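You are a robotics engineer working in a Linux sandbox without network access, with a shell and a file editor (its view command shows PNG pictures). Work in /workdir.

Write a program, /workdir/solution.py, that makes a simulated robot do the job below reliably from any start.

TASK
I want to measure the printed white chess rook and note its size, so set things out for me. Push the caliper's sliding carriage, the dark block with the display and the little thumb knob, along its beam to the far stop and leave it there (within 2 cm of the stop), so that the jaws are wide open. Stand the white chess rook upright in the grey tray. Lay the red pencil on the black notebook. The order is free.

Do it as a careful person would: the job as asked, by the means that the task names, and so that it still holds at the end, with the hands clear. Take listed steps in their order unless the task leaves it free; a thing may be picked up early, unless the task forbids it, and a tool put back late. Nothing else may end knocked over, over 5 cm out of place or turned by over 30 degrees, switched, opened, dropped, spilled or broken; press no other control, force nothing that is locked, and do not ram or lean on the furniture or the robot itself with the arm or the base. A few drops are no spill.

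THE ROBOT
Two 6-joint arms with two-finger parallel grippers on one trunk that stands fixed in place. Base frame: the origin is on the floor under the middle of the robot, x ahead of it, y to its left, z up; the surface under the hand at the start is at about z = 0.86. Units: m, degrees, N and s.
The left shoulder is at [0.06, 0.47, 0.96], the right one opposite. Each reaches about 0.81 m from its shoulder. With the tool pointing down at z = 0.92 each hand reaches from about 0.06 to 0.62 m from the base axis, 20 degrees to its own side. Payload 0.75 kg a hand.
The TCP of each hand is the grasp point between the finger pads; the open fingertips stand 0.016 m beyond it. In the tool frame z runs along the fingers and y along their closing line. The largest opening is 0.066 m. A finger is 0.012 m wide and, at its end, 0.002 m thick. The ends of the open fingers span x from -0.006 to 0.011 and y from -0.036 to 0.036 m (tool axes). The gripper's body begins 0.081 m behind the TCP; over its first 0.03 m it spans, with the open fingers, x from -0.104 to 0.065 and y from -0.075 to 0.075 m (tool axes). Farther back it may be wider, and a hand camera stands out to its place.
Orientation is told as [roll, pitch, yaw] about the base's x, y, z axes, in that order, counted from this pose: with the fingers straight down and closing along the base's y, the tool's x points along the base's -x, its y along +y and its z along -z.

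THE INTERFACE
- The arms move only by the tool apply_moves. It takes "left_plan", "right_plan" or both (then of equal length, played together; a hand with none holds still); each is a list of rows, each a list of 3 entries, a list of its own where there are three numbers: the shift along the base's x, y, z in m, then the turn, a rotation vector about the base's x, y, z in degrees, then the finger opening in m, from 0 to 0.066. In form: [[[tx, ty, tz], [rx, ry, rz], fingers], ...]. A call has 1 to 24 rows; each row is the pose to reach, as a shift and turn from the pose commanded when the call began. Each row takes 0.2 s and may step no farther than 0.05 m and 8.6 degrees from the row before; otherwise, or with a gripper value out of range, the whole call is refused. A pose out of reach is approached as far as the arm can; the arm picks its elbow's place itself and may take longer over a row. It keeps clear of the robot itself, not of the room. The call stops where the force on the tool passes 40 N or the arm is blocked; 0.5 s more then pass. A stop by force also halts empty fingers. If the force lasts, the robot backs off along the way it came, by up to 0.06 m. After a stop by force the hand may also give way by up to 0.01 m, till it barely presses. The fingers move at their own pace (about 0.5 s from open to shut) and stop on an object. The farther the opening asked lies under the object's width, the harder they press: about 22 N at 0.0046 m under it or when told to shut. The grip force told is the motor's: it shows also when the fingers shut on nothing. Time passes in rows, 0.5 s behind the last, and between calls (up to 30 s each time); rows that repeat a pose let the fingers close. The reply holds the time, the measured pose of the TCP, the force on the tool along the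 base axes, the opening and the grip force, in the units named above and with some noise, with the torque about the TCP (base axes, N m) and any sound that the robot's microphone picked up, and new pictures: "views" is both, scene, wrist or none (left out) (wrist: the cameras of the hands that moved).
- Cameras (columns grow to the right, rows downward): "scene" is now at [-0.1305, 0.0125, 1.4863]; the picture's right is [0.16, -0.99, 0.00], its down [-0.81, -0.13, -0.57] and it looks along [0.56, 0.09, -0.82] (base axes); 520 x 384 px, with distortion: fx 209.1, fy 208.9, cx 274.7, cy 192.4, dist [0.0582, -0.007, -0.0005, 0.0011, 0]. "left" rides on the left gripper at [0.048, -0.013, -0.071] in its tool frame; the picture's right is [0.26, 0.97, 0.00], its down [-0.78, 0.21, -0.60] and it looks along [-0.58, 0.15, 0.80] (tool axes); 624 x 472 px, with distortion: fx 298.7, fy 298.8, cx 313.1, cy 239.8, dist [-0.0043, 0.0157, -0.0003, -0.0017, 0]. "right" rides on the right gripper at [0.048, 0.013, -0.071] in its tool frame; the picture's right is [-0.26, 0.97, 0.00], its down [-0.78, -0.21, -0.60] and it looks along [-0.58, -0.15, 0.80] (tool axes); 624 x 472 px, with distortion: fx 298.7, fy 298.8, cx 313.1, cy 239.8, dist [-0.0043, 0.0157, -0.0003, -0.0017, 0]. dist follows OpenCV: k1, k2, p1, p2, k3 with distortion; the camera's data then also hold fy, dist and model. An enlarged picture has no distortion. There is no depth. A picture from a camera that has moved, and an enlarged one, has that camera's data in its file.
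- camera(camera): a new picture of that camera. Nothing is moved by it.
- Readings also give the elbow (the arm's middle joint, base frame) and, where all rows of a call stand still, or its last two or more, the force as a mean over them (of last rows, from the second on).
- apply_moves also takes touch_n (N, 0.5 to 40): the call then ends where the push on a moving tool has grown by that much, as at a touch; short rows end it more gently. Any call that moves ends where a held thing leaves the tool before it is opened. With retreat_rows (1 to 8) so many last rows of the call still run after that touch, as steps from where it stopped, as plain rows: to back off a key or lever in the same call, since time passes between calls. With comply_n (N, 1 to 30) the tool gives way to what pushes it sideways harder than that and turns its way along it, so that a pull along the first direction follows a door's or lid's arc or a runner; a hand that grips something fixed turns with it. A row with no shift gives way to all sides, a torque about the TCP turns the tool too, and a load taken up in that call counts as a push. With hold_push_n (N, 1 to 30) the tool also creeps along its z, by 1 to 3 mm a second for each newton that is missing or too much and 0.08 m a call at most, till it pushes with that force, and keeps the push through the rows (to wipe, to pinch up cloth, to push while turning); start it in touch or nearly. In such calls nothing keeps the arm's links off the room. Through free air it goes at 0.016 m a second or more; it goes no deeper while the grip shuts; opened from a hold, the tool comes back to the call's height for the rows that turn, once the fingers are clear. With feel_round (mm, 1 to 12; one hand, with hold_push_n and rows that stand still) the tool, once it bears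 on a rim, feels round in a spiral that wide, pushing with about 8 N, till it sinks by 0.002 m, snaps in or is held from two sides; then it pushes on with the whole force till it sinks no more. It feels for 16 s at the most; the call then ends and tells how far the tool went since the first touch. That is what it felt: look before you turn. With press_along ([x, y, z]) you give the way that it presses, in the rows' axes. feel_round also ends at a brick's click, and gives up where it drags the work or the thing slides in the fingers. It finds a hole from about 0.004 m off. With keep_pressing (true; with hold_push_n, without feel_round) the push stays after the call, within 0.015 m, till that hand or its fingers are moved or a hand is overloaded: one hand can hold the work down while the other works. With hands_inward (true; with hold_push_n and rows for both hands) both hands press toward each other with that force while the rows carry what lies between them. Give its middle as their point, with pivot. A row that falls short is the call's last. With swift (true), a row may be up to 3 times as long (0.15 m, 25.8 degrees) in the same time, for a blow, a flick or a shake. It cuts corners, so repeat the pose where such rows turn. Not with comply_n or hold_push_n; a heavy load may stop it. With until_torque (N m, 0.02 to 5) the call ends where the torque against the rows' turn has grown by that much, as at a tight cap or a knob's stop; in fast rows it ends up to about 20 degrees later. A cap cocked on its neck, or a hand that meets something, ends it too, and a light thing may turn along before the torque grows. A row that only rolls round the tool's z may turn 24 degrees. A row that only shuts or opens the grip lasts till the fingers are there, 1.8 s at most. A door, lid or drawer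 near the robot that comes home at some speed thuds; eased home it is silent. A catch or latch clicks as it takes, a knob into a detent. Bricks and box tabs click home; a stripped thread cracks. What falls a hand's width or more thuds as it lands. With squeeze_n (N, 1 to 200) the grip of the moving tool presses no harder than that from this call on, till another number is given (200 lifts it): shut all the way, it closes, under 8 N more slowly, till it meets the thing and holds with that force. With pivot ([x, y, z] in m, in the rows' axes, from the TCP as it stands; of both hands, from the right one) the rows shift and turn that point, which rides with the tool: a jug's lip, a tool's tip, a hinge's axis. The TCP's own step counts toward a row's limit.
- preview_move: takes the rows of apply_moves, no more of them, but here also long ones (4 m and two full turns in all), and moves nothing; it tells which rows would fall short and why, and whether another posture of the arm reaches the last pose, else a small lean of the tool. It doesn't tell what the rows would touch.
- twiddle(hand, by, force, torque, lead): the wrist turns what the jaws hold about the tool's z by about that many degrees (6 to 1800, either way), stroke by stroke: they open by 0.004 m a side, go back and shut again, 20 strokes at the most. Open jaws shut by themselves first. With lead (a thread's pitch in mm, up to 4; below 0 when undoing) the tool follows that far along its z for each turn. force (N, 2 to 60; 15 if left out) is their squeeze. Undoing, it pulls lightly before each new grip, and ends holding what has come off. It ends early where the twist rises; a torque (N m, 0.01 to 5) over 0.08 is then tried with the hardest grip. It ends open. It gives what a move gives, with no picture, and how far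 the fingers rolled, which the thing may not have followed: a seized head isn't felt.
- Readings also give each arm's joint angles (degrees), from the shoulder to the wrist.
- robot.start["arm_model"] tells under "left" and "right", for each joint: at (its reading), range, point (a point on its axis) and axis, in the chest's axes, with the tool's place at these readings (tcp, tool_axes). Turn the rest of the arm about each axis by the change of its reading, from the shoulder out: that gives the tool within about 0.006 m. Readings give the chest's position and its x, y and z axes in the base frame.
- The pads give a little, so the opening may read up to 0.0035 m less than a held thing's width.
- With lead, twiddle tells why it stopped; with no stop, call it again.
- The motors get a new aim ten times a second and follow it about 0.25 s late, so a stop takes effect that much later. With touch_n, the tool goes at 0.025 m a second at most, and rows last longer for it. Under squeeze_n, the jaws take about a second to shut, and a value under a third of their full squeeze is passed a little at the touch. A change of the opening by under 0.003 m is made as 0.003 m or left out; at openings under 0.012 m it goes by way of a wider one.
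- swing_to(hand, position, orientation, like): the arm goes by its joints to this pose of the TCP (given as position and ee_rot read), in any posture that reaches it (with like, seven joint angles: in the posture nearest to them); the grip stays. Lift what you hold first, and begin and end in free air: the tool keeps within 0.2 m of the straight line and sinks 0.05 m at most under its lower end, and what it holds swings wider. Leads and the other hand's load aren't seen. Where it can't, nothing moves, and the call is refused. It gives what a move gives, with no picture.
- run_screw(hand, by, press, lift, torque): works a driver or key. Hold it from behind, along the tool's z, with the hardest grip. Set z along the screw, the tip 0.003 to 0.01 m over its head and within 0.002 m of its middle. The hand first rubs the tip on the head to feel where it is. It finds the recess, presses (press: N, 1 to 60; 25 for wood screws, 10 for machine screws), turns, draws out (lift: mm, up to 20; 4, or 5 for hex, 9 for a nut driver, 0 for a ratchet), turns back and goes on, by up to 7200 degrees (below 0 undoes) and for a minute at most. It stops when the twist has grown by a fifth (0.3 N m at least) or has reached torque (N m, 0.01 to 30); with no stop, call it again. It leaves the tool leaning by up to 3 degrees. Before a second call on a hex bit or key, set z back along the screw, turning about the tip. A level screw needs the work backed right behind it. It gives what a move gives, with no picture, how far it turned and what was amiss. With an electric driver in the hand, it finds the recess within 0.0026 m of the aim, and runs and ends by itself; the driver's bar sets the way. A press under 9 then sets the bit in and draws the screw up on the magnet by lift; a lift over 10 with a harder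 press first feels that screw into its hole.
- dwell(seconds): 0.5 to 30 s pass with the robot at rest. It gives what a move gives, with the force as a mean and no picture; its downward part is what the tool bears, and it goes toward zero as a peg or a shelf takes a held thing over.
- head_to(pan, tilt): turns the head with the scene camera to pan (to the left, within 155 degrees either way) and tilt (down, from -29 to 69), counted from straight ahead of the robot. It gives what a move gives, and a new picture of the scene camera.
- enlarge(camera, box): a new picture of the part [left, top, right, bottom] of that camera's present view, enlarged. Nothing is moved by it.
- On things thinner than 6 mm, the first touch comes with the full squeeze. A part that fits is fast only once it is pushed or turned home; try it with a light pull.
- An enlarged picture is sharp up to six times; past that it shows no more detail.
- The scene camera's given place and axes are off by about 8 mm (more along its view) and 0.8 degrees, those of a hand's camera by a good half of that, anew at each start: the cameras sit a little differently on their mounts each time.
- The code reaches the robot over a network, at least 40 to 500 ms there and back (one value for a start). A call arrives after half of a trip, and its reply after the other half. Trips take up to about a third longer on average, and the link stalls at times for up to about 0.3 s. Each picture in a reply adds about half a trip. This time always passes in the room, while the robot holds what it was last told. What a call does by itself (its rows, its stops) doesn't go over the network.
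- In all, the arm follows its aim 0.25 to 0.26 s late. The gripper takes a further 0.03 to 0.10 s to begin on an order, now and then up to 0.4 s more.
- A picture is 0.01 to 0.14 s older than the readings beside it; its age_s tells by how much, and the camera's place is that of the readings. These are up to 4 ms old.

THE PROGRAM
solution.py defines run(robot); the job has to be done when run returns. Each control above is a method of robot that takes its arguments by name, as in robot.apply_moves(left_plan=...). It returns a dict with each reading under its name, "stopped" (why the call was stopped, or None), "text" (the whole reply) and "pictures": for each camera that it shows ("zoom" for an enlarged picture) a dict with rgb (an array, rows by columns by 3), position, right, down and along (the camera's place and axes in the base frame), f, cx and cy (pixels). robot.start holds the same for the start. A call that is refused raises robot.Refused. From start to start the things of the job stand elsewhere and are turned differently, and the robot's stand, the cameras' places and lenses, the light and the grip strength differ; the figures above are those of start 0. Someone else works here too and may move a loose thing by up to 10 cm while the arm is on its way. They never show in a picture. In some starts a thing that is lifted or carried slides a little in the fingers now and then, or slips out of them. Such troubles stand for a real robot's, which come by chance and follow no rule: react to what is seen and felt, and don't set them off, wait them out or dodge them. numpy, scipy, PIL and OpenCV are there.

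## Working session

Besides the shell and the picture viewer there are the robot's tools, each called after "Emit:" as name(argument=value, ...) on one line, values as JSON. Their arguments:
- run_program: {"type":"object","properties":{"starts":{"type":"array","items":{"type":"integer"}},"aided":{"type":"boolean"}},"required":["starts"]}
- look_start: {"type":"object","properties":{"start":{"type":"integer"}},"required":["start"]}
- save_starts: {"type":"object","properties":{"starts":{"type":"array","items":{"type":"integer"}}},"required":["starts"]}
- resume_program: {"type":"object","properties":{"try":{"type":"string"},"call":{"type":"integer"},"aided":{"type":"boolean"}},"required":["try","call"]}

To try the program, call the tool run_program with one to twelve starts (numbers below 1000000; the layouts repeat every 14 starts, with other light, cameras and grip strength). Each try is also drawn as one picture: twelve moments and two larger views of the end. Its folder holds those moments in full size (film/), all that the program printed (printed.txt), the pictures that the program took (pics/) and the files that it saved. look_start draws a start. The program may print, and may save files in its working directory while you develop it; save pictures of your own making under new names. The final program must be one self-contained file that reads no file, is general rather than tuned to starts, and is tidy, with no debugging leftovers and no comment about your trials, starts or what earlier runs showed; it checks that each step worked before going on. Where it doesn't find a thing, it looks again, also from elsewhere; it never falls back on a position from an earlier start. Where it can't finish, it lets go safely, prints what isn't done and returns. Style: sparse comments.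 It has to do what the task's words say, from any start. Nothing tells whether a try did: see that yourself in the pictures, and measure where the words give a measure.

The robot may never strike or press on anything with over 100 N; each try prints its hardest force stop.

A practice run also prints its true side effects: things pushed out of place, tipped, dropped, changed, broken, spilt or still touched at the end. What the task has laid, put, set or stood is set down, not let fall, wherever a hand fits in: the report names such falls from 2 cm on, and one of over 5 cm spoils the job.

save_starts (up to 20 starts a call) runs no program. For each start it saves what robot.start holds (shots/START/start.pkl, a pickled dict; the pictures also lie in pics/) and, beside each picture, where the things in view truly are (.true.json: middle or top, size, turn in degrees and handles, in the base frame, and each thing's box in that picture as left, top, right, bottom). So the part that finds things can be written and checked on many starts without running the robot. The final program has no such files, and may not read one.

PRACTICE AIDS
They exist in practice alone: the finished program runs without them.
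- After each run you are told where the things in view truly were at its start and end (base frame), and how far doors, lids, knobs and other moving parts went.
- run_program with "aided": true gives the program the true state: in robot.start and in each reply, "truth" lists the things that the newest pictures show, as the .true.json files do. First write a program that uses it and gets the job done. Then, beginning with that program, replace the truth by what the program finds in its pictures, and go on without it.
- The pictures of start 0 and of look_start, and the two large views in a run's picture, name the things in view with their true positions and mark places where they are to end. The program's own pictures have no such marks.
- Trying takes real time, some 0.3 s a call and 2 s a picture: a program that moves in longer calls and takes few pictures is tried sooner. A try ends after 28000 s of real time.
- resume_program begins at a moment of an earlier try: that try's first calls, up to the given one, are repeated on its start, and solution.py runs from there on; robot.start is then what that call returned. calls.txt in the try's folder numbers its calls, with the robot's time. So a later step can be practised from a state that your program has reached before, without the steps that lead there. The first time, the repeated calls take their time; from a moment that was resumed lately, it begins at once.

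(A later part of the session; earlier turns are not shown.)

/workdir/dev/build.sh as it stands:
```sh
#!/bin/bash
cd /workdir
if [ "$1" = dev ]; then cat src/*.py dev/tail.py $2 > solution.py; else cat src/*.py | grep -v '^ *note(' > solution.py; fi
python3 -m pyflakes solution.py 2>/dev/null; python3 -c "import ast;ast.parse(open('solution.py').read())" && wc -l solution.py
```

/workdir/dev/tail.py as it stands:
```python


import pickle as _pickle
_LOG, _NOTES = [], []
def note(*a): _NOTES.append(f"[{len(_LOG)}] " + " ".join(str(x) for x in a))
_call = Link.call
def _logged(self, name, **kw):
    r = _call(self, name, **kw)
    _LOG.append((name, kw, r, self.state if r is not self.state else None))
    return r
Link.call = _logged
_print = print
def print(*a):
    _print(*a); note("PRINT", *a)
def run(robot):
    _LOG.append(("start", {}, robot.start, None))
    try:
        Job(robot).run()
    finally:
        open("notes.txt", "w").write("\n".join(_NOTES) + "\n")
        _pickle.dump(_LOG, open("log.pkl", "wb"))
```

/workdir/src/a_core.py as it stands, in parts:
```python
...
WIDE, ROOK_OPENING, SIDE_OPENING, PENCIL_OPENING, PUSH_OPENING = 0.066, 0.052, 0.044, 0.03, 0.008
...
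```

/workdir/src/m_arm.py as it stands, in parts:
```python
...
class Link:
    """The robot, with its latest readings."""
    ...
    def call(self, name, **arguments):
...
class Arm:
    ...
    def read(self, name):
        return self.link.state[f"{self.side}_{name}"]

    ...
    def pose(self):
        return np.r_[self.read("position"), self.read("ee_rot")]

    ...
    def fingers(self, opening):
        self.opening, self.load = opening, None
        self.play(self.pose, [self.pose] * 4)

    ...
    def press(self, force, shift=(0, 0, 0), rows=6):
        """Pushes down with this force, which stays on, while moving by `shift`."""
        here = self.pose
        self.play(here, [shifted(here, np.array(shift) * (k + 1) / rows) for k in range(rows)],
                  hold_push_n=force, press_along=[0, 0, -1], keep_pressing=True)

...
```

Emit:
run_program(starts=[100,101,102,103,104,105,106,107,108,109,110,111], aided=false)

```text
start 100: the program ran to its end; ended at 267 s after 137 calls; force stops 0; side effects: none; picture: runs/020_start100/film.png
truly, at the start (base frame, m): caliper slider middle [0.373, -0.259, 0.868], slid to 0.0 (shut 0.0, open 0.12); chess rook middle [0.519, -0.071, 0.884], turned -147.0 degrees; parts tray top [0.636, 0.074, 0.864], turned 158.0 degrees; pencil middle [0.429, 0.05, 0.864], turned 76.0 degrees; notebook middle [0.408, 0.282, 0.866], turned 114.0 degrees; caliper middle [0.39, -0.195, 0.862], turned 90.0 degrees; corner bracket middle [0.565, -0.18, 0.88], turned 106.0 degrees; parts tray middle [0.636, 0.074, 0.874], turned 158.0 degrees; chess pawn middle [0.615, -0.135, 0.882], turned -55.0 degrees; bearing drawer middle [0.444, -0.105, 0.715], slid to 0.0 (shut 0.0, open 0.336); soldering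 iron middle [0.641, 0.2, 0.899], turned -90.0 degrees; tinned lamp board middle [0.615, -0.25, 0.866], turned -86.0 degrees; soldering iron rest middle [0.675, 0.2, 0.883], turned -90.0 degrees
truly, at the end (base frame, m): caliper slider middle [0.374, -0.134, 0.868], slid to 0.12 (shut 0.0, open 0.12); chess rook middle [0.627, 0.074, 0.888], turned -123.0 degrees; parts tray top [0.636, 0.074, 0.864], turned 158.0 degrees; pencil middle [0.401, 0.284, 0.877], turned -3.0 degrees; notebook middle [0.408, 0.282, 0.866], turned 114.0 degrees; mug middle [0.4, -0.682, 0.907], turned 90.0 degrees
truly, parts that move: caliper slider slides from 0 (shut) to 120 (open) mm: 0 at the start, 0 to 120 on the way, 120 at the end; bearing drawer slides from 0 (shut) to 336 (open) mm: 0 at the start, 0 to 0 on the way, 0 at the end; reflow plate power switch turns from 0 (shut) to 44 (open) degrees: -0 at the start, -0 to -0 on the way, -0 at the end; pulley drawer slides from 0 (shut) to 336 (open) mm: 0 at the start, 0 to 0 on the way, 0 at the end; nozzle drawer slides from 0 (shut) to 336 (open) mm: 0 at the start, 0 to 0 on the way, 0 at the end; soldering station heat dial turns from 0 (shut) to 120 (open) degrees: 0 at the start, 0 to 0 on the way, 0 at the end; soldering station power switch turns from 0 (shut) to 44 (open) degrees: -0 at the start, -0 to -0 on the way, -0 at the end; hand tool drawer slides from 0 (shut) to 336 (open) mm: 0 at the start, 0 to 0 on the way, 0 at the end
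Looking again: the pencil has moved.
All done.

start 101: the program ran to its end; ended at 234 s after 123 calls; force stops 0; side effects: none; picture: runs/020_start101/film.png
truly, at the start (base frame, m): caliper slider middle [0.323, -0.209, 0.868], slid to 0.0 (shut 0.0, open 0.12); chess rook middle [0.441, 0.013, 0.884], turned -116.0 degrees; parts tray top [0.502, 0.135, 0.864], turned 109.0 degrees; pencil middle [0.248, 0.061, 0.864], turned -105.0 degrees; notebook middle [0.358, 0.422, 0.866], turned -4.0 degrees; caliper middle [0.34, -0.145, 0.862], turned 90.0 degrees; corner bracket middle [0.515, -0.13, 0.88], turned 106.0 degrees; parts tray middle [0.502, 0.135, 0.874], turned 109.0 degrees; chess pawn middle [0.565, -0.085, 0.882], turned -55.0 degrees; bearing drawer middle [0.394, -0.055, 0.715], slid to 0.0 (shut 0.0, open 0.336); tinned lamp board middle [0.565, -0.2, 0.866], turned -86.0 degrees; soldering iron middle [0.591, 0.25, 0.899], turned -90.0 degrees; kit cup middle [0.545, 0.42, 0.888], turned 90.0 degrees; soldering iron rest middle [0.625, 0.25, 0.883], turned -90.0 degrees; pasted sensor board middle [0.565, -0.3, 0.866], turned -96.0 degrees
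truly, at the end (base frame, m): caliper slider middle [0.326, -0.083, 0.868], slid to 0.12 (shut 0.0, open 0.12); chess rook middle [0.503, 0.133, 0.888], turned -123.0 degrees; parts tray top [0.502, 0.135, 0.864], turned 109.0 degrees; pencil middle [0.358, 0.444, 0.877], turned -68.0 degrees; notebook middle [0.358, 0.422, 0.866], turned -4.0 degrees; mug middle [0.35, -0.632, 0.907], turned 90.0 degrees; screw cup middle [0.545, 0.63, 0.89], turned 90.0 degrees; nut cup middle [0.545, 0.53, 0.89], turned 90.0 degrees
truly, parts that move: caliper slider slides from 0 (shut) to 120 (open) mm: 0 at the start, 0 to 120 on the way, 120 at the end; bearing drawer slides from 0 (shut) to 336 (open) mm: 0 at the start, 0 to 0 on the way, 0 at the end; reflow plate power switch turns from 0 (shut) to 44 (open) degrees: -0 at the start, -0 to -0 on the way, -0 at the end; pulley drawer slides from 0 (shut) to 336 (open) mm: 0 at the start, 0 to 0 on the way, 0 at the end; soldering station heat dial turns from 0 (shut) to 120 (open) degrees: 0 at the start, 0 to 0 on the way, 0 at the end; soldering station power switch turns from 0 (shut) to 44 (open) degrees: -0 at the start, -0 to -0 on the way, -0 at the end; hand tool drawer slides from 0 (shut) to 336 (open) mm: 0 at the start, 0 to 0 on the way, 0 at the end
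All done.

start 102: the program ran to its end; ended at 209 s after 122 calls; force stops 0; side effects: none; picture: runs/020_start102/film.png
truly, at the start (base frame, m): caliper slider middle [0.323, -0.209, 0.868], slid to 0.0 (shut 0.0, open 0.12); chess rook middle [0.457, -0.068, 0.884], turned 163.0 degrees; parts tray top [0.434, 0.061, 0.864], turned -106.0 degrees; pencil middle [0.439, 0.184, 0.864], turned 170.0 degrees; notebook middle [0.384, 0.457, 0.866], turned 4.0 degrees; caliper middle [0.34, -0.145, 0.862], turned 90.0 degrees; parts tray middle [0.434, 0.061, 0.874], turned -106.0 degrees; soldering iron middle [0.591, 0.25, 0.899], turned -90.0 degrees; kit cup middle [0.545, 0.42, 0.888], turned 90.0 degrees; soldering iron rest middle [0.625, 0.25, 0.883], turned -90.0 degrees; corner bracket middle [0.515, -0.13, 0.88], turned 106.0 degrees; chess pawn middle [0.565, -0.085, 0.882], turned -55.0 degrees; bearing drawer middle [0.394, -0.055, 0.715], slid to 0.0 (shut 0.0, open 0.336); tinned lamp board middle [0.565, -0.2, 0.866], turned -86.0 degrees; nut cup middle [0.545, 0.53, 0.89], turned 90.0 degrees; solder reel middle [0.695, 0.38, 0.874], turned 90.0 degrees
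truly, at the end (base frame, m): caliper slider middle [0.326, -0.085, 0.868], slid to 0.12 (shut 0.0, open 0.12); chess rook middle [0.434, 0.063, 0.888], turned 172.0 degrees; parts tray top [0.434, 0.061, 0.864], turned -106.0 degrees; pencil middle [0.39, 0.461, 0.877], turned 119.0 degrees; notebook middle [0.384, 0.457, 0.866], turned 4.0 degrees; mug middle [0.35, -0.632, 0.907], turned 90.0 degrees; screw cup middle [0.545, 0.63, 0.89], turned 90.0 degrees; nut cup middle [0.545, 0.53, 0.89], turned 90.0 degrees
truly, parts that move: caliper slider slides from 0 (shut) to 120 (open) mm: 0 at the start, 0 to 120 on the way, 120 at the end; bearing drawer slides from 0 (shut) to 336 (open) mm: 0 at the start, 0 to 0 on the way, 0 at the end; reflow plate power switch turns from 0 (shut) to 44 (open) degrees: -0 at the start, -0 to -0 on the way, -0 at the end; pulley drawer slides from 0 (shut) to 336 (open) mm: 0 at the start, 0 to 0 on the way, 0 at the end; soldering station heat dial turns from 0 (shut) to 120 (open) degrees: 0 at the start, 0 to 0 on the way, 0 at the end; soldering station power switch turns from 0 (shut) to 44 (open) degrees: -0 at the start, -0 to -0 on the way, -0 at the end; hand tool drawer slides from 0 (shut) to 336 (open) mm: 0 at the start, 0 to 0 on the way, 0 at the end; fume extractor power switch turns from 0 (shut) to 44 (open) degrees: -0 at the start, -0 to -0 on the way, -0 at the end
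All done.

start 103: the program ran to its end; ended at 210 s after 118 calls; force stops 0; side effects: none; picture: runs/020_start103/film.png
truly, at the start (base frame, m): caliper slider middle [0.323, -0.209, 0.868], slid to 0.0 (shut 0.0, open 0.12); chess rook middle [0.407, -0.031, 0.884], turned -48.0 degrees; parts tray top [0.582, 0.075, 0.864], turned -99.0 degrees; pencil middle [0.423, 0.145, 0.864], turned -63.0 degrees; notebook middle [0.379, 0.492, 0.866], turned 176.0 degrees; caliper middle [0.34, -0.145, 0.862], turned 90.0 degrees; corner bracket middle [0.515, -0.13, 0.88], turned 106.0 degrees; chess pawn middle [0.565, -0.085, 0.882], turned -55.0 degrees; tinned lamp board middle [0.565, -0.2, 0.866], turned -86.0 degrees; bearing drawer middle [0.394, -0.055, 0.715], slid to 0.0 (shut 0.0, open 0.336); parts tray middle [0.582, 0.075, 0.874], turned -99.0 degrees; pasted sensor board middle [0.565, -0.3, 0.866], turned -96.0 degrees; soldering iron middle [0.591, 0.25, 0.899], turned -90.0 degrees; kit cup middle [0.545, 0.42, 0.888], turned 90.0 degrees; soldering iron rest middle [0.625, 0.25, 0.883], turned -90.0 degrees
truly, at the end (base frame, m): caliper slider middle [0.326, -0.085, 0.868], slid to 0.12 (shut 0.0, open 0.12); chess rook middle [0.585, 0.075, 0.888], turned -41.0 degrees; parts tray top [0.582, 0.075, 0.864], turned -99.0 degrees; pencil middle [0.366, 0.495, 0.877], turned 61.0 degrees; notebook middle [0.379, 0.492, 0.866], turned 176.0 degrees; mug middle [0.35, -0.632, 0.907], turned 90.0 degrees; screw cup middle [0.545, 0.63, 0.89], turned 90.0 degrees; nut cup middle [0.545, 0.53, 0.89], turned 90.0 degrees
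truly, parts that move: caliper slider slides from 0 (shut) to 120 (open) mm: 0 at the start, 0 to 120 on the way, 120 at the end; bearing drawer slides from 0 (shut) to 336 (open) mm: 0 at the start, 0 to 0 on the way, 0 at the end; reflow plate power switch turns from 0 (shut) to 44 (open) degrees: -0 at the start, -0 to -0 on the way, -0 at the end; pulley drawer slides from 0 (shut) to 336 (open) mm: 0 at the start, 0 to 0 on the way, 0 at the end; soldering station heat dial turns from 0 (shut) to 120 (open) degrees: 0 at the start, 0 to 0 on the way, 0 at the end; soldering station power switch turns from 0 (shut) to 44 (open) degrees: -0 at the start, -0 to -0 on the way, -0 at the end; hand tool drawer slides from 0 (shut) to 336 (open) mm: 0 at the start, 0 to 0 on the way, 0 at the end; fume extractor fan turns from 0 (shut) to 360 (open) degrees: 0 at the start, 0 to 0 on the way, 0 at the end
All done.

start 104: the program ran to its end; ended at 229 s after 121 calls; force stops 0; side effects: none; picture: runs/020_start104/film.png
truly, at the start (base frame, m): caliper slider middle [0.323, -0.159, 0.868], slid to 0.0 (shut 0.0, open 0.12); chess rook middle [0.434, -0.019, 0.884], turned -172.0 degrees; parts tray top [0.46, 0.059, 0.864], turned 0.0 degrees; pencil middle [0.39, 0.168, 0.864], turned -16.0 degrees; notebook middle [0.332, 0.362, 0.866], turned -66.0 degrees; caliper middle [0.34, -0.095, 0.862], turned 90.0 degrees; parts tray middle [0.46, 0.059, 0.874], turned 0.0 degrees; corner bracket middle [0.515, -0.08, 0.88], turned 106.0 degrees; soldering iron middle [0.591, 0.3, 0.899], turned -90.0 degrees; kit cup middle [0.545, 0.47, 0.888], turned 90.0 degrees; chess pawn middle [0.565, -0.035, 0.882], turned -55.0 degrees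; soldering iron rest middle [0.625, 0.3, 0.883], turned -90.0 degrees; tinned lamp board middle [0.565, -0.15, 0.866], turned -86.0 degrees; bearing drawer middle [0.394, -0.005, 0.715], slid to 0.0 (shut 0.0, open 0.336); pasted sensor board middle [0.565, -0.25, 0.866], turned -96.0 degrees; nut cup middle [0.545, 0.58, 0.89], turned 90.0 degrees
truly, at the end (base frame, m): caliper slider middle [0.325, -0.034, 0.868], slid to 0.12 (shut 0.0, open 0.12); chess rook middle [0.459, 0.055, 0.888], turned -176.0 degrees; parts tray top [0.46, 0.059, 0.864], turned 0.0 degrees; pencil middle [0.335, 0.369, 0.877], turned -2.0 degrees; notebook middle [0.332, 0.36, 0.866], turned -66.0 degrees; mug middle [0.35, -0.582, 0.907], turned 90.0 degrees; nut cup middle [0.545, 0.58, 0.89], turned 90.0 degrees
truly, parts that move: caliper slider slides from 0 (shut) to 120 (open) mm: 0 at the start, 0 to 120 on the way, 120 at the end; bearing drawer slides from 0 (shut) to 336 (open) mm: 0 at the start, 0 to 0 on the way, 0 at the end; reflow plate power switch turns from 0 (shut) to 44 (open) degrees: -0 at the start, -0 to -0 on the way, -0 at the end; pulley drawer slides from 0 (shut) to 336 (open) mm: 0 at the start, 0 to 0 on the way, 0 at the end; soldering station heat dial turns from 0 (shut) to 120 (open) degrees: 0 at the start, 0 to 0 on the way, 0 at the end; soldering station power switch turns from 0 (shut) to 44 (open) degrees: -0 at the start, -0 to -0 on the way, -0 at the end; hand tool drawer slides from 0 (shut) to 336 (open) mm: 0 at the start, 0 to 0 on the way, 0 at the end
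All done.

start 105: the program ran to its end; ended at 228 s after 122 calls; force stops 0; side effects: none; picture: runs/020_start105/film.png
truly, at the start (base frame, m): caliper slider middle [0.323, -0.209, 0.868], slid to 0.0 (shut 0.0, open 0.12); chess rook middle [0.448, 0.082, 0.884], turned -80.0 degrees; parts tray top [0.59, 0.1, 0.864], turned -179.0 degrees; pencil middle [0.436, 0.175, 0.864], turned -172.0 degrees; notebook middle [0.363, 0.409, 0.866], turned 90.0 degrees; caliper middle [0.34, -0.145, 0.862], turned 90.0 degrees; corner bracket middle [0.515, -0.13, 0.88], turned 106.0 degrees; chess pawn middle [0.565, -0.085, 0.882], turned -55.0 degrees; kit cup middle [0.545, 0.42, 0.888], turned 90.0 degrees; soldering iron middle [0.591, 0.25, 0.899], turned -90.0 degrees; bearing drawer middle [0.394, -0.055, 0.715], slid to 0.0 (shut 0.0, open 0.336); soldering iron rest middle [0.625, 0.25, 0.883], turned -90.0 degrees; tinned lamp board middle [0.565, -0.2, 0.866], turned -86.0 degrees; parts tray middle [0.59, 0.1, 0.874], turned -179.0 degrees; nut cup middle [0.545, 0.53, 0.89], turned 90.0 degrees; pasted sensor board middle [0.565, -0.3, 0.866], turned -96.0 degrees
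truly, at the end (base frame, m): caliper slider middle [0.324, -0.086, 0.868], slid to 0.12 (shut 0.0, open 0.12); chess rook middle [0.59, 0.097, 0.888], turned -79.0 degrees; parts tray top [0.59, 0.1, 0.864], turned -179.0 degrees; pencil middle [0.355, 0.408, 0.877], turned 155.0 degrees; notebook middle [0.363, 0.408, 0.866], turned 90.0 degrees; mug middle [0.35, -0.632, 0.907], turned 90.0 degrees; screw cup middle [0.545, 0.63, 0.89], turned 90.0 degrees; nut cup middle [0.545, 0.53, 0.89], turned 90.0 degrees
truly, parts that move: caliper slider slides from 0 (shut) to 120 (open) mm: 0 at the start, 0 to 120 on the way, 120 at the end; bearing drawer slides from 0 (shut) to 336 (open) mm: 0 at the start, 0 to 0 on the way, 0 at the end; reflow plate power switch turns from 0 (shut) to 44 (open) degrees: -0 at the start, -0 to -0 on the way, -0 at the end; pulley drawer slides from 0 (shut) to 336 (open) mm: 0 at the start, 0 to 0 on the way, 0 at the end; soldering station heat dial turns from 0 (shut) to 120 (open) degrees: 0 at the start, 0 to 0 on the way, 0 at the end; soldering station power switch turns from 0 (shut) to 44 (open) degrees: -0 at the start, -0 to -0 on the way, -0 at the end; hand tool drawer slides from 0 (shut) to 336 (open) mm: 0 at the start, 0 to 0 on the way, 0 at the end
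All done.

start 106: the program ran to its end; ended at 222 s after 125 calls; force stops 0; side effects: none; picture: runs/020_start106/film.png
truly, at the start (base frame, m): caliper slider middle [0.323, -0.309, 0.868], slid to 0.0 (shut 0.0, open 0.12); chess rook middle [0.457, -0.238, 0.884], turned 104.0 degrees; parts tray top [0.594, 0.004, 0.864], turned -44.0 degrees; pencil middle [0.439, 0.011, 0.864], turned 113.0 degrees; notebook middle [0.34, 0.382, 0.866], turned -135.0 degrees; caliper middle [0.34, -0.245, 0.862], turned 90.0 degrees; corner bracket middle [0.515, -0.23, 0.88], turned 106.0 degrees; chess pawn middle [0.565, -0.185, 0.882], turned -55.0 degrees; tinned lamp board middle [0.565, -0.3, 0.866], turned -86.0 degrees; bearing drawer middle [0.394, -0.155, 0.715], slid to 0.0 (shut 0.0, open 0.336); parts tray middle [0.594, 0.004, 0.874], turned -44.0 degrees; pasted sensor board middle [0.565, -0.4, 0.866], turned -96.0 degrees; soldering iron middle [0.591, 0.15, 0.899], turned -90.0 degrees; soldering iron rest middle [0.625, 0.15, 0.883], turned -90.0 degrees; kit cup middle [0.545, 0.32, 0.888], turned 90.0 degrees; soldering station heat dial middle [0.722, -0.106, 0.913], turned to 0.0 degrees (shut 0.0, open 120.0)
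truly, at the end (base frame, m): caliper slider middle [0.327, -0.184, 0.868], slid to 0.12 (shut 0.0, open 0.12); chess rook middle [0.597, 0.006, 0.888], turned 173.0 degrees; parts tray top [0.594, 0.004, 0.864], turned -44.0 degrees; pencil middle [0.346, 0.386, 0.877], turned 161.0 degrees; notebook middle [0.34, 0.383, 0.866], turned -135.0 degrees; mug middle [0.35, -0.732, 0.907], turned 90.0 degrees; screw cup middle [0.545, 0.53, 0.89], turned 90.0 degrees
truly, parts that move: caliper slider slides from 0 (shut) to 120 (open) mm: 0 at the start, 0 to 120 on the way, 120 at the end; bearing drawer slides from 0 (shut) to 336 (open) mm: 0 at the start, 0 to 0 on the way, 0 at the end; soldering station heat dial turns from 0 (shut) to 120 (open) degrees: 0 at the start, 0 to 0 on the way, 0 at the end; soldering station power switch turns from 0 (shut) to 44 (open) degrees: -0 at the start, -0 to -0 on the way, -0 at the end; reflow plate power switch turns from 0 (shut) to 44 (open) degrees: -0 at the start, -0 to -0 on the way, -0 at the end; pulley drawer slides from 0 (shut) to 336 (open) mm: 0 at the start, 0 to 0 on the way, 0 at the end; hand tool drawer slides from 0 (shut) to 336 (open) mm: 0 at the start, 0 to 0 on the way, 0 at the end
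All done.

start 107: the program ran to its end; ended at 245 s after 137 calls; force stops 0; side effects: none; picture: runs/020_start107/film.png
truly, at the start (base frame, m): caliper slider middle [0.323, -0.209, 0.868], slid to 0.0 (shut 0.0, open 0.12); chess rook middle [0.48, -0.058, 0.884], turned 166.0 degrees; parts tray top [0.565, 0.121, 0.864], turned 86.0 degrees; pencil middle [0.301, 0.112, 0.864], turned 74.0 degrees; notebook middle [0.319, 0.328, 0.866], turned 105.0 degrees; caliper middle [0.34, -0.145, 0.862], turned 90.0 degrees; corner bracket middle [0.515, -0.13, 0.88], turned 106.0 degrees; chess pawn middle [0.565, -0.085, 0.882], turned -55.0 degrees; parts tray middle [0.565, 0.121, 0.874], turned 86.0 degrees; tinned lamp board middle [0.565, -0.2, 0.866], turned -86.0 degrees; bearing drawer middle [0.394, -0.055, 0.715], slid to 0.0 (shut 0.0, open 0.336); soldering iron middle [0.591, 0.25, 0.899], turned -90.0 degrees; pasted sensor board middle [0.565, -0.3, 0.866], turned -96.0 degrees; soldering iron rest middle [0.625, 0.25, 0.883], turned -90.0 degrees
truly, at the end (base frame, m): caliper slider middle [0.325, -0.085, 0.868], slid to 0.12 (shut 0.0, open 0.12); chess rook middle [0.562, 0.116, 0.888], turned 171.0 degrees; parts tray top [0.566, 0.12, 0.864], turned 86.0 degrees; pencil middle [0.314, 0.326, 0.877], turned 168.0 degrees; notebook middle [0.319, 0.328, 0.866], turned 105.0 degrees; mug middle [0.35, -0.632, 0.907], turned 90.0 degrees
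truly, parts that move: caliper slider slides from 0 (shut) to 120 (open) mm: 0 at the start, 0 to 120 on the way, 120 at the end; bearing drawer slides from 0 (shut) to 336 (open) mm: 0 at the start, 0 to 0 on the way, 0 at the end; reflow plate power switch turns from 0 (shut) to 44 (open) degrees: -0 at the start, -0 to -0 on the way, -0 at the end; pulley drawer slides from 0 (shut) to 336 (open) mm: 0 at the start, 0 to 0 on the way, 0 at the end; soldering station heat dial turns from 0 (shut) to 120 (open) degrees: 0 at the start, 0 to 0 on the way, 0 at the end; soldering station power switch turns from 0 (shut) to 44 (open) degrees: -0 at the start, -0 to -0 on the way, -0 at the end; hand tool drawer slides from 0 (shut) to 336 (open) mm: 0 at the start, 0 to 0 on the way, 0 at the end
Looking again: the rook is no longer where it was.
All done.

start 108: the program ran to its end; ended at 218 s after 125 calls; force stops 0; side effects: none; picture: runs/020_start108/film.png
truly, at the start (base frame, m): caliper slider middle [0.323, -0.209, 0.868], slid to 0.0 (shut 0.0, open 0.12); chess rook middle [0.434, -0.096, 0.884], turned -104.0 degrees; parts tray top [0.502, 0.113, 0.864], turned -65.0 degrees; pencil middle [0.276, 0.206, 0.864], turned -160.0 degrees; notebook middle [0.353, 0.401, 0.866], turned -50.0 degrees; caliper middle [0.34, -0.145, 0.862], turned 90.0 degrees; corner bracket middle [0.515, -0.13, 0.88], turned 106.0 degrees; parts tray middle [0.502, 0.113, 0.874], turned -65.0 degrees; chess pawn middle [0.565, -0.085, 0.882], turned -55.0 degrees; bearing drawer middle [0.394, -0.055, 0.715], slid to 0.0 (shut 0.0, open 0.336); tinned lamp board middle [0.565, -0.2, 0.866], turned -86.0 degrees; soldering iron middle [0.591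, 0.25, 0.899], turned -90.0 degrees; kit cup middle [0.545, 0.42, 0.888], turned 90.0 degrees; soldering iron rest middle [0.625, 0.25, 0.883], turned -90.0 degrees; pasted sensor board middle [0.565, -0.3, 0.866], turned -96.0 degrees
truly, at the end (base frame, m): caliper slider middle [0.325, -0.085, 0.868], slid to 0.12 (shut 0.0, open 0.12); chess rook middle [0.506, 0.11, 0.888], turned -86.0 degrees; parts tray top [0.502, 0.113, 0.864], turned -65.0 degrees; pencil middle [0.357, 0.401, 0.877], turned 15.0 degrees; notebook middle [0.353, 0.401, 0.866], turned -50.0 degrees; mug middle [0.35, -0.632, 0.907], turned 90.0 degrees; screw cup middle [0.545, 0.63, 0.89], turned 90.0 degrees; nut cup middle [0.545, 0.53, 0.89], turned 90.0 degrees
truly, parts that move: caliper slider slides from 0 (shut) to 120 (open) mm: 0 at the start, 0 to 120 on the way, 120 at the end; bearing drawer slides from 0 (shut) to 336 (open) mm: 0 at the start, 0 to 0 on the way, 0 at the end; reflow plate power switch turns from 0 (shut) to 44 (open) degrees: -0 at the start, -0 to -0 on the way, -0 at the end; pulley drawer slides from 0 (shut) to 336 (open) mm: 0 at the start, 0 to 0 on the way, 0 at the end; soldering station heat dial turns from 0 (shut) to 120 (open) degrees: 0 at the start, 0 to 0 on the way, 0 at the end; soldering station power switch turns from 0 (shut) to 44 (open) degrees: -0 at the start, -0 to -0 on the way, -0 at the end; hand tool drawer slides from 0 (shut) to 336 (open) mm: 0 at the start, 0 to 0 on the way, 0 at the end
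All done.

start 109: the program ran to its end; ended at 258 s after 150 calls; force stops 0; side effects: none; picture: runs/020_start109/film.png
truly, at the start (base frame, m): caliper slider middle [0.323, -0.159, 0.868], slid to 0.0 (shut 0.0, open 0.12); chess rook middle [0.418, 0.08, 0.884], turned 30.0 degrees; parts tray top [0.596, 0.196, 0.864], turned -168.0 degrees; pencil middle [0.3, 0.125, 0.864], turned 21.0 degrees; notebook middle [0.302, 0.375, 0.866], turned 50.0 degrees; caliper middle [0.34, -0.095, 0.862], turned 90.0 degrees; corner bracket middle [0.515, -0.08, 0.88], turned 106.0 degrees; chess pawn middle [0.565, -0.035, 0.882], turned -55.0 degrees; tinned lamp board middle [0.565, -0.15, 0.866], turned -86.0 degrees; bearing drawer middle [0.394, -0.005, 0.715], slid to 0.0 (shut 0.0, open 0.336); pasted sensor board middle [0.565, -0.25, 0.866], turned -96.0 degrees; parts tray middle [0.596, 0.196, 0.874], turned -168.0 degrees; soldering iron middle [0.591, 0.3, 0.899], turned -90.0 degrees
truly, at the end (base frame, m): caliper slider middle [0.324, -0.036, 0.868], slid to 0.12 (shut 0.0, open 0.12); chess rook middle [0.601, 0.197, 0.888], turned 70.0 degrees; parts tray top [0.596, 0.196, 0.864], turned -168.0 degrees; pencil middle [0.303, 0.372, 0.877], turned 165.0 degrees; notebook middle [0.302, 0.375, 0.866], turned 50.0 degrees; mug middle [0.35, -0.582, 0.907], turned 90.0 degrees; nut cup middle [0.545, 0.58, 0.89], turned 90.0 degrees; screw cup middle [0.545, 0.68, 0.89], turned 90.0 degrees
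truly, parts that move: caliper slider slides from 0 (shut) to 120 (open) mm: 0 at the start, 0 to 120 on the way, 120 at the end; bearing drawer slides from 0 (shut) to 336 (open) mm: 0 at the start, 0 to 0 on the way, 0 at the end; reflow plate power switch turns from 0 (shut) to 44 (open) degrees: -0 at the start, -0 to -0 on the way, -0 at the end; pulley drawer slides from 0 (shut) to 336 (open) mm: 0 at the start, 0 to 0 on the way, 0 at the end; soldering station heat dial turns from 0 (shut) to 120 (open) degrees: 0 at the start, 0 to 0 on the way, 0 at the end; soldering station power switch turns from 0 (shut) to 44 (open) degrees: -0 at the start, -0 to -0 on the way, -0 at the end; hand tool drawer slides from 0 (shut) to 336 (open) mm: 0 at the start, 0 to 0 on the way, 0 at the end
Looking again: the fingers missed the pencil.
All done.

start 110: the program ran to its end; ended at 221 s after 118 calls; force stops 0; side effects: none; picture: runs/020_start110/film.png
truly, at the start (base frame, m): caliper slider middle [0.323, -0.209, 0.868], slid to 0.0 (shut 0.0, open 0.12); chess rook middle [0.403, -0.036, 0.884], turned 162.0 degrees; parts tray top [0.561, 0.02, 0.864], turned -1.0 degrees; pencil middle [0.301, 0.158, 0.864], turned 20.0 degrees; notebook middle [0.274, 0.361, 0.866], turned 166.0 degrees; caliper middle [0.34, -0.145, 0.862], turned 90.0 degrees; corner bracket middle [0.515, -0.13, 0.88], turned 106.0 degrees; chess pawn middle [0.565, -0.085, 0.882], turned -55.0 degrees; parts tray middle [0.561, 0.02, 0.874], turned -1.0 degrees; bearing drawer middle [0.394, -0.055, 0.715], slid to 0.0 (shut 0.0, open 0.336); tinned lamp board middle [0.565, -0.2, 0.866], turned -86.0 degrees; soldering iron middle [0.591, 0.25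, 0.899], turned -90.0 degrees; pasted sensor board middle [0.565, -0.3, 0.866], turned -96.0 degrees; kit cup middle [0.545, 0.42, 0.888], turned 90.0 degrees; soldering iron rest middle [0.625, 0.25, 0.883], turned -90.0 degrees
truly, at the end (base frame, m): caliper slider middle [0.325, -0.083, 0.868], slid to 0.12 (shut 0.0, open 0.12); chess rook middle [0.565, 0.02, 0.888], turned 165.0 degrees; parts tray top [0.561, 0.02, 0.864], turned -1.0 degrees; pencil middle [0.274, 0.357, 0.877], turned 102.0 degrees; notebook middle [0.274, 0.361, 0.866], turned 166.0 degrees; mug middle [0.35, -0.632, 0.907], turned 90.0 degrees; screw cup middle [0.545, 0.63, 0.89], turned 90.0 degrees; nut cup middle [0.545, 0.53, 0.89], turned 90.0 degrees
truly, parts that move: caliper slider slides from 0 (shut) to 120 (open) mm: 0 at the start, 0 to 120 on the way, 120 at the end; bearing drawer slides from 0 (shut) to 336 (open) mm: 0 at the start, 0 to 0 on the way, 0 at the end; reflow plate power switch turns from 0 (shut) to 44 (open) degrees: -0 at the start, -0 to -0 on the way, -0 at the end; pulley drawer slides from 0 (shut) to 336 (open) mm: 0 at the start, 0 to 0 on the way, 0 at the end; soldering station heat dial turns from 0 (shut) to 120 (open) degrees: 0 at the start, 0 to 0 on the way, 0 at the end; soldering station power switch turns from 0 (shut) to 44 (open) degrees: -0 at the start, -0 to -0 on the way, -0 at the end; hand tool drawer slides from 0 (shut) to 336 (open) mm: 0 at the start, 0 to 0 on the way, 0 at the end
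All done.

start 111: the program ran to its end; ended at 238 s after 121 calls; force stops 0; side effects: none; picture: runs/020_start111/film.png
truly, at the start (base frame, m): caliper slider middle [0.323, -0.209, 0.868], slid to 0.0 (shut 0.0, open 0.12); chess rook middle [0.534, -0.009, 0.884], turned 137.0 degrees; parts tray top [0.629, 0.144, 0.864], turned 88.0 degrees; pencil middle [0.263, 0.072, 0.864], turned 85.0 degrees; notebook middle [0.377, 0.368, 0.866], turned -86.0 degrees; caliper middle [0.34, -0.145, 0.862], turned 90.0 degrees; corner bracket middle [0.515, -0.13, 0.88], turned 106.0 degrees; soldering iron middle [0.591, 0.25, 0.899], turned -90.0 degrees; chess pawn middle [0.565, -0.085, 0.882], turned -55.0 degrees; parts tray middle [0.629, 0.144, 0.874], turned 88.0 degrees; soldering iron rest middle [0.625, 0.25, 0.883], turned -90.0 degrees; kit cup middle [0.545, 0.42, 0.888], turned 90.0 degrees; tinned lamp board middle [0.565, -0.2, 0.866], turned -86.0 degrees; bearing drawer middle [0.394, -0.055, 0.715], slid to 0.0 (shut 0.0, open 0.336); soldering station power switch middle [0.716, 0.058, 0.913], turned to -0.0 degrees (shut 0.0, open 44.0); pasted sensor board middle [0.565, -0.3, 0.866], turned -96.0 degrees
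truly, at the end (base frame, m): caliper slider middle [0.325, -0.084, 0.868], slid to 0.12 (shut 0.0, open 0.12); chess rook middle [0.631, 0.143, 0.888], turned -178.0 degrees; parts tray top [0.629, 0.144, 0.864], turned 88.0 degrees; pencil middle [0.376, 0.366, 0.877], turned 160.0 degrees; notebook middle [0.377, 0.368, 0.866], turned -86.0 degrees; mug middle [0.35, -0.632, 0.907], turned 90.0 degrees; screw cup middle [0.545, 0.63, 0.89], turned 90.0 degrees; nut cup middle [0.545, 0.53, 0.89], turned 90.0 degrees
truly, parts that move: caliper slider slides from 0 (shut) to 120 (open) mm: 0 at the start, 0 to 120 on the way, 120 at the end; bearing drawer slides from 0 (shut) to 336 (open) mm: 0 at the start, 0 to 0 on the way, 0 at the end; soldering station power switch turns from 0 (shut) to 44 (open) degrees: -0 at the start, -0 to -0 on the way, -0 at the end; reflow plate power switch turns from 0 (shut) to 44 (open) degrees: -0 at the start, -0 to -0 on the way, -0 at the end; pulley drawer slides from 0 (shut) to 336 (open) mm: 0 at the start, 0 to 0 on the way, 0 at the end; soldering station heat dial turns from 0 (shut) to 120 (open) degrees: 0 at the start, 0 to 0 on the way, 0 at the end; hand tool drawer slides from 0 (shut) to 336 (open) mm: 0 at the start, 0 to 0 on the way, 0 at the end
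All done.
```

```bash
cd /workdir; ls runs/020_start109 runs/020_start109/pics | tr '\n' ' ' | cut -c1-1800; echo; sed -n 78,125p runs/020_start109/calls.txt | cut -c1-150
```

```text
runs/020_start109: calls.txt film film.png pics printed.txt solution.py  runs/020_start109/pics: 000_left.json 000_left.png 000_right.json 000_right.png 000_scene.json 000_scene.png 001_left.json 001_left.png 002_right.json 002_right.png 006_scene.json 006_scene.png 007_zoom.json 007_zoom.png 008_zoom.json 008_zoom.png 009_zoom.json 009_zoom.png 010_zoom.json 010_zoom.png 014_right.json 014_right.png 017_right.json 017_right.png 032_right.json 032_right.png 052_right.json 052_right.png 056_scene.json 056_scene.png 057_zoom.json 057_zoom.png 058_zoom.json 058_zoom.png 059_zoom.json 059_zoom.png 060_zoom.json 060_zoom.png 064_left.json 064_left.png 066_left.json 066_left.png 071_left.json 071_left.png 075_left.json 075_left.png 082_left.json 082_left.png 083_left.json 083_left.png 097_scene.json 097_scene.png 098_zoom.json 098_zoom.png 099_zoom.json 099_zoom.png 100_zoom.json 100_zoom.png 101_zoom.json 101_zoom.png 104_left.json 104_left.png 108_left.json 108_left.png 110_left.json 110_left.png 113_left.json 113_left.png 129_scene.json 129_scene.png 130_zoom.json 130_zoom.png 131_zoom.json 131_zoom.png 132_zoom.json 132_zoom.png 133_zoom.json 133_zoom.png 136_left.json 136_left.png 139_left.json 139_left.png 141_left.json 141_left.png 145_left.json 145_left.png 160_left.json 160_left.png 175_scene.json 175_scene.png 176_zoom.json 176_zoom.png 177_zoom.json 177_zoom.png 178_zoom.json 178_zoom.png 179_zoom.json 179_zoom.png 

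78 133.1 s head_to
79 133.2 s enlarge
80 133.3 s enlarge
81 133.4 s enlarge
82 139.2 s enlarge
83 142.7 s apply_moves
84 142.8 s camera
85 148.8 s apply_moves
86 150.3 s apply_moves
87 150.4 s camera
88 152.5 s apply_moves
89 152.5 s camera
90 154.7 s apply_moves
91 155.9 s apply_moves
92 155.9 s camera
93 157.5 s apply_moves
94 158.4 s apply_moves
95 159.4 s apply_moves
96 160.4 s apply_moves
97 161.3 s apply_moves
98 162.3 s apply_moves
99 164.1 s apply_moves
100 165.7 s apply_moves
101 167.7 s apply_moves
102 170.0 s apply_moves
103 175.5 s apply_moves
104 177.8 s apply_moves
105 178.9 s head_to
106 179.1 s enlarge
107 179.2 s enlarge
108 179.2 s enlarge
109 185.8 s enlarge
110 189.4 s apply_moves
111 189.4 s camera
112 195.3 s apply_moves
113 197.1 s apply_moves
114 197.2 s camera
115 199.2 s apply_moves
116 199.3 s camera
117 201.5 s apply_moves
118 202.9 s apply_moves
119 203.0 s camera
120 204.5 s apply_moves
121 205.5 s apply_moves
122 206.4 s apply_moves
123 207.4 s apply_moves
124 209.2 s apply_moves
125 210.9 s apply_moves
```

```bash
cd /workdir/runs/020_start109/pics && python3 - <<'E'
import cv2,numpy as np
fs=['099_zoom','108_left','110_left','113_left','131_zoom','139_left','141_left','145_left']
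ims=[]
for f in fs:
    im=cv2.resize(cv2.imread(f+'.png'),(400,302)); cv2.putText(im,f,(4,16),0,.55,(0,255,255),2); ims.append(im)
cv2.imwrite('/workdir/v/b.png',np.vstack([np.hstack(ims[:4]),np.hstack(ims[4:])]))
E
```

```text
(no output)
```

View /workdir/v/b.png

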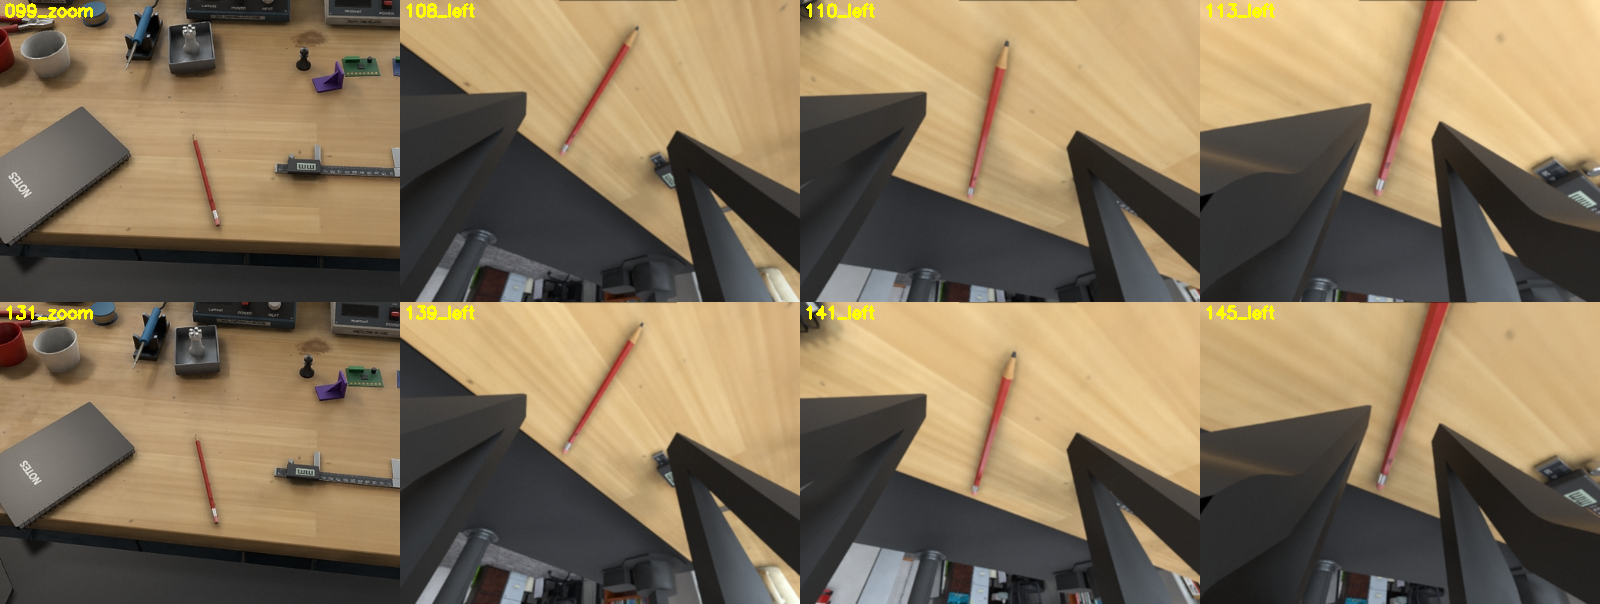

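```bash
cd /workdir && dev/build.sh dev
```

```text
1452 solution.py
```

Emit:
run_program(starts=[109], aided=true)

```text
start 109: the program ran to its end; ended at 214 s after 123 calls; force stops 0; side effects: none; picture: runs/021_start109/film.png
truly, at the start (base frame, m): caliper slider middle [0.323, -0.159, 0.868], slid to 0.0 (shut 0.0, open 0.12); chess rook middle [0.418, 0.08, 0.884], turned 30.0 degrees; parts tray top [0.596, 0.196, 0.864], turned -168.0 degrees; pencil middle [0.3, 0.125, 0.864], turned 21.0 degrees; notebook middle [0.302, 0.375, 0.866], turned 50.0 degrees; caliper middle [0.34, -0.095, 0.862], turned 90.0 degrees; corner bracket middle [0.515, -0.08, 0.88], turned 106.0 degrees; chess pawn middle [0.565, -0.035, 0.882], turned -55.0 degrees; tinned lamp board middle [0.565, -0.15, 0.866], turned -86.0 degrees; bearing drawer middle [0.394, -0.005, 0.715], slid to 0.0 (shut 0.0, open 0.336); pasted sensor board middle [0.565, -0.25, 0.866], turned -96.0 degrees; parts tray middle [0.596, 0.196, 0.874], turned -168.0 degrees; soldering iron middle [0.591, 0.3, 0.899], turned -90.0 degrees
truly, at the end (base frame, m): caliper slider middle [0.323, -0.038, 0.868], slid to 0.1199 (shut 0.0, open 0.12); chess rook middle [0.595, 0.198, 0.888], turned 71.0 degrees; parts tray top [0.596, 0.196, 0.864], turned -168.0 degrees; pencil middle [0.305, 0.372, 0.877], turned 165.0 degrees; notebook middle [0.302, 0.375, 0.866], turned 50.0 degrees; mug middle [0.35, -0.582, 0.907], turned 90.0 degrees; nut cup middle [0.545, 0.58, 0.89], turned 90.0 degrees; screw cup middle [0.545, 0.68, 0.89], turned 90.0 degrees
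truly, parts that move: caliper slider slides from 0 (shut) to 120 (open) mm: 0 at the start, 0 to 120 on the way, 119.9 at the end; bearing drawer slides from 0 (shut) to 336 (open) mm: 0 at the start, 0 to 0 on the way, 0 at the end; reflow plate power switch turns from 0 (shut) to 44 (open) degrees: -0 at the start, -0 to -0 on the way, -0 at the end; pulley drawer slides from 0 (shut) to 336 (open) mm: 0 at the start, 0 to 0 on the way, 0 at the end; soldering station heat dial turns from 0 (shut) to 120 (open) degrees: 0 at the start, 0 to 0 on the way, 0 at the end; soldering station power switch turns from 0 (shut) to 44 (open) degrees: -0 at the start, -0 to -0 on the way, -0 at the end; hand tool drawer slides from 0 (shut) to 336 (open) mm: 0 at the start, 0 to 0 on the way, 0 at the end
All done.
```

```bash
cd /workdir && grep -A8 'pencil' runs/021_start109/notes.txt | grep -E 'touch|grip|pencil' | tail -22 | tr '\n' ';'; cat > dev/probe.py <<'E'


def run(robot):
    link = Link(robot); arm = Arm.__new__(Arm); arm.link, arm.side, arm.opening, arm.load = link, "left", PENCIL_OPENING, None
    def show(tag): _print(tag, arm.pose.round(4).tolist(), arm.read("ft_force"), arm.read("grip_width"))
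    show("start"); link.call("camera", camera="left")
    for f in (3, 3, 5, 5, 7):
        arm.press(f); show(f)
    link.call("camera", camera="left")
    arm.fingers(0.0); show("shut")
E
dev/build.sh dev dev/probe.py
```

```text
[89] pencil 0.89 [-5.  1.  0.];[91] pencil 0.88 [ 0. -2.  0.];[97] pencil 0.78 [-24. -10.   0.];[99] touch 3 6.4 6.7;[100] touch 3 -0.7 5.6;[101] touch 3 -1.1 6.2;[102] grip 0.006 28.1;[111] touch 3 5.0 7.8;[112] touch 3 -1.3 7.5;[113] touch 3 -6.4 12.2;1462 solution.py
```

Emit:
resume_program(try="020_start109", call=98, aided=true)

```text
start 109: the program ran to its end; ended at 173 s after 8 calls; force stops 0; side effects: pencil is still touched; picture: runs/022_start109/film.png
truly, at the start (base frame, m): caliper slider middle [0.323, -0.159, 0.868], slid to 0.0 (shut 0.0, open 0.12); chess rook middle [0.418, 0.08, 0.884], turned 30.0 degrees; parts tray top [0.596, 0.196, 0.864], turned -168.0 degrees; pencil middle [0.3, 0.125, 0.864], turned 21.0 degrees; notebook middle [0.302, 0.375, 0.866], turned 50.0 degrees; caliper middle [0.34, -0.095, 0.862], turned 90.0 degrees; corner bracket middle [0.515, -0.08, 0.88], turned 106.0 degrees; chess pawn middle [0.565, -0.035, 0.882], turned -55.0 degrees; tinned lamp board middle [0.565, -0.15, 0.866], turned -86.0 degrees; bearing drawer middle [0.394, -0.005, 0.715], slid to 0.0 (shut 0.0, open 0.336); pasted sensor board middle [0.565, -0.25, 0.866], turned -96.0 degrees; parts tray middle [0.596, 0.196, 0.874], turned -168.0 degrees; soldering iron middle [0.591, 0.3, 0.899], turned -90.0 degrees
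truly, at the end (base frame, m): caliper slider middle [0.324, -0.036, 0.868], slid to 0.12 (shut 0.0, open 0.12); chess rook middle [0.601, 0.197, 0.888], turned 70.0 degrees; parts tray top [0.596, 0.196, 0.864], turned -168.0 degrees; pencil middle [0.301, 0.121, 0.864], turned 21.0 degrees; notebook middle [0.302, 0.375, 0.866], turned 50.0 degrees; bearing drawer middle [0.394, -0.005, 0.715], slid to 0.0 (shut 0.0, open 0.336); caliper middle [0.341, -0.092, 0.862], turned 90.0 degrees; parts tray middle [0.596, 0.196, 0.874], turned -168.0 degrees; corner bracket middle [0.515, -0.08, 0.88], turned 106.0 degrees; mug middle [0.35, -0.582, 0.907], turned 90.0 degrees; chess pawn middle [0.565, -0.035, 0.882], turned -55.0 degrees; soldering iron middle [0.591, 0.3, 0.899], turned -90.0 degrees; soldering iron rest middle [0.625, 0.3, 0.883], turned -90.0 degrees; tinned lamp board middle [0.565, -0.15, 0.866], turned -86.0 degrees; hand tool drawer middle [0.394, 0.485, 0.715], slid to 0.0 (shut 0.0, open 0.336); kit cup middle [0.545, 0.47, 0.888], turned 90.0 degrees
truly, parts that move: caliper slider slides from 0 (shut) to 120 (open) mm: 0 at the start, 0 to 120 on the way, 120 at the end; bearing drawer slides from 0 (shut) to 336 (open) mm: 0 at the start, 0 to 0 on the way, 0 at the end; reflow plate power switch turns from 0 (shut) to 44 (open) degrees: -0 at the start, -0 to -0 on the way, -0 at the end; pulley drawer slides from 0 (shut) to 336 (open) mm: 0 at the start, 0 to 0 on the way, 0 at the end; soldering station heat dial turns from 0 (shut) to 120 (open) degrees: 0 at the start, 0 to 0 on the way, 0 at the end; soldering station power switch turns from 0 (shut) to 44 (open) degrees: -0 at the start, -0 to -0 on the way, -0 at the end; hand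 tool drawer slides from 0 (shut) to 336 (open) mm: 0 at the start, 0 to 0 on the way, 0 at the end
start [0.3048, 0.1287, 0.8897, -0.2, -5.0, -158.9] [-4.9, 7.5, -5.5] 0.03
3 [0.3076, 0.1254, 0.8896, 0.9, -4.7, -158.9] [1.8, -0.9, 5.4] 0.03
3 [0.3086, 0.1245, 0.8824, 1.1, -4.5, -159.0] [2.6, -3.4, 5.9] 0.03
5 [0.3088, 0.1246, 0.876, 1.5, -4.4, -159.0] [3.2, -3.8, 13.8] 0.0305
5 [0.3087, 0.1248, 0.876, 1.4, -4.4, -159.0] [2.7, -4.3, 11.6] 0.03
7 [0.3087, 0.1248, 0.876, 1.4, -4.4, -159.0] [3.4, -3.1, 12.7] 0.0302
shut [0.3083, 0.1258, 0.8758, 1.2, -4.5, -158.9] [-2.7, 4.6, 9.4] 0.0055
```

```bash
cd /workdir; python3 - <<'E'
import glob,re,collections
seqs=[]
for f in sorted(glob.glob('runs/0*/notes.txt')):
    if f[5:8]<'011': continue
    cur=[]
    for l in list(open(f))+['[0] end']:
        m=re.match(r'\[(\d+)\] touch (\d+) (\S+) (\S+)',l)
        if m: cur.append((int(m[2]),float(m[3]),float(m[4])))
        elif cur: seqs.append((f[5:-10],cur,l.split()[1])); cur=[]
print(len(seqs),collections.Counter((s[2],len(s[1])) for s in seqs))
for r,c,n in seqs:
    if len(c)==1 or any(x[0]>3 for x in c) or c[-1][1]>5: print(r,n,c)
import numpy as np
for k in set(s[2] for s in seqs):
    z=np.array([s[1][-1][1] for s in seqs if s[2]==k]); print(k,len(z),np.percentile(z,[0,10,50,90,100]))
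E
```

```text
195 Counter({('caliper', 3): 51, ('release', 2): 44, ('grip', 3): 32, ('release', 3): 24, ('release', 4): 17, ('caliper', 2): 9, ('grip', 2): 8, ('grip', 4): 3, ('release', 1): 2, ('caliper', 4): 2, ('release', 5): 1, ('release', 6): 1, ('grip', 1): 1})
013_start2 release [(3, 11.4, 8.4)]
013_start2 release [(3, 15.0, 7.9)]
014_start30 grip [(3, 5.8, 9.0), (3, 5.8, 7.5)]
014_start43 release [(3, 7.1, 13.3), (3, 7.0, 13.6)]
017_start54 grip [(3, 11.0, 3.3)]
017_start55 release [(3, 5.5, 8.7), (3, 5.5, 7.1)]
017_start57 release [(3, 7.8, 9.6), (3, 7.7, 8.2)]
grip 44 [-4.4  -1.81  0.75  3.82 11.  ]
release 89 [-8.6  -5.22  0.7   4.04 15.  ]
caliper 62 [-9.2  -4.43 -1.95 -0.12  3.5 ]
```

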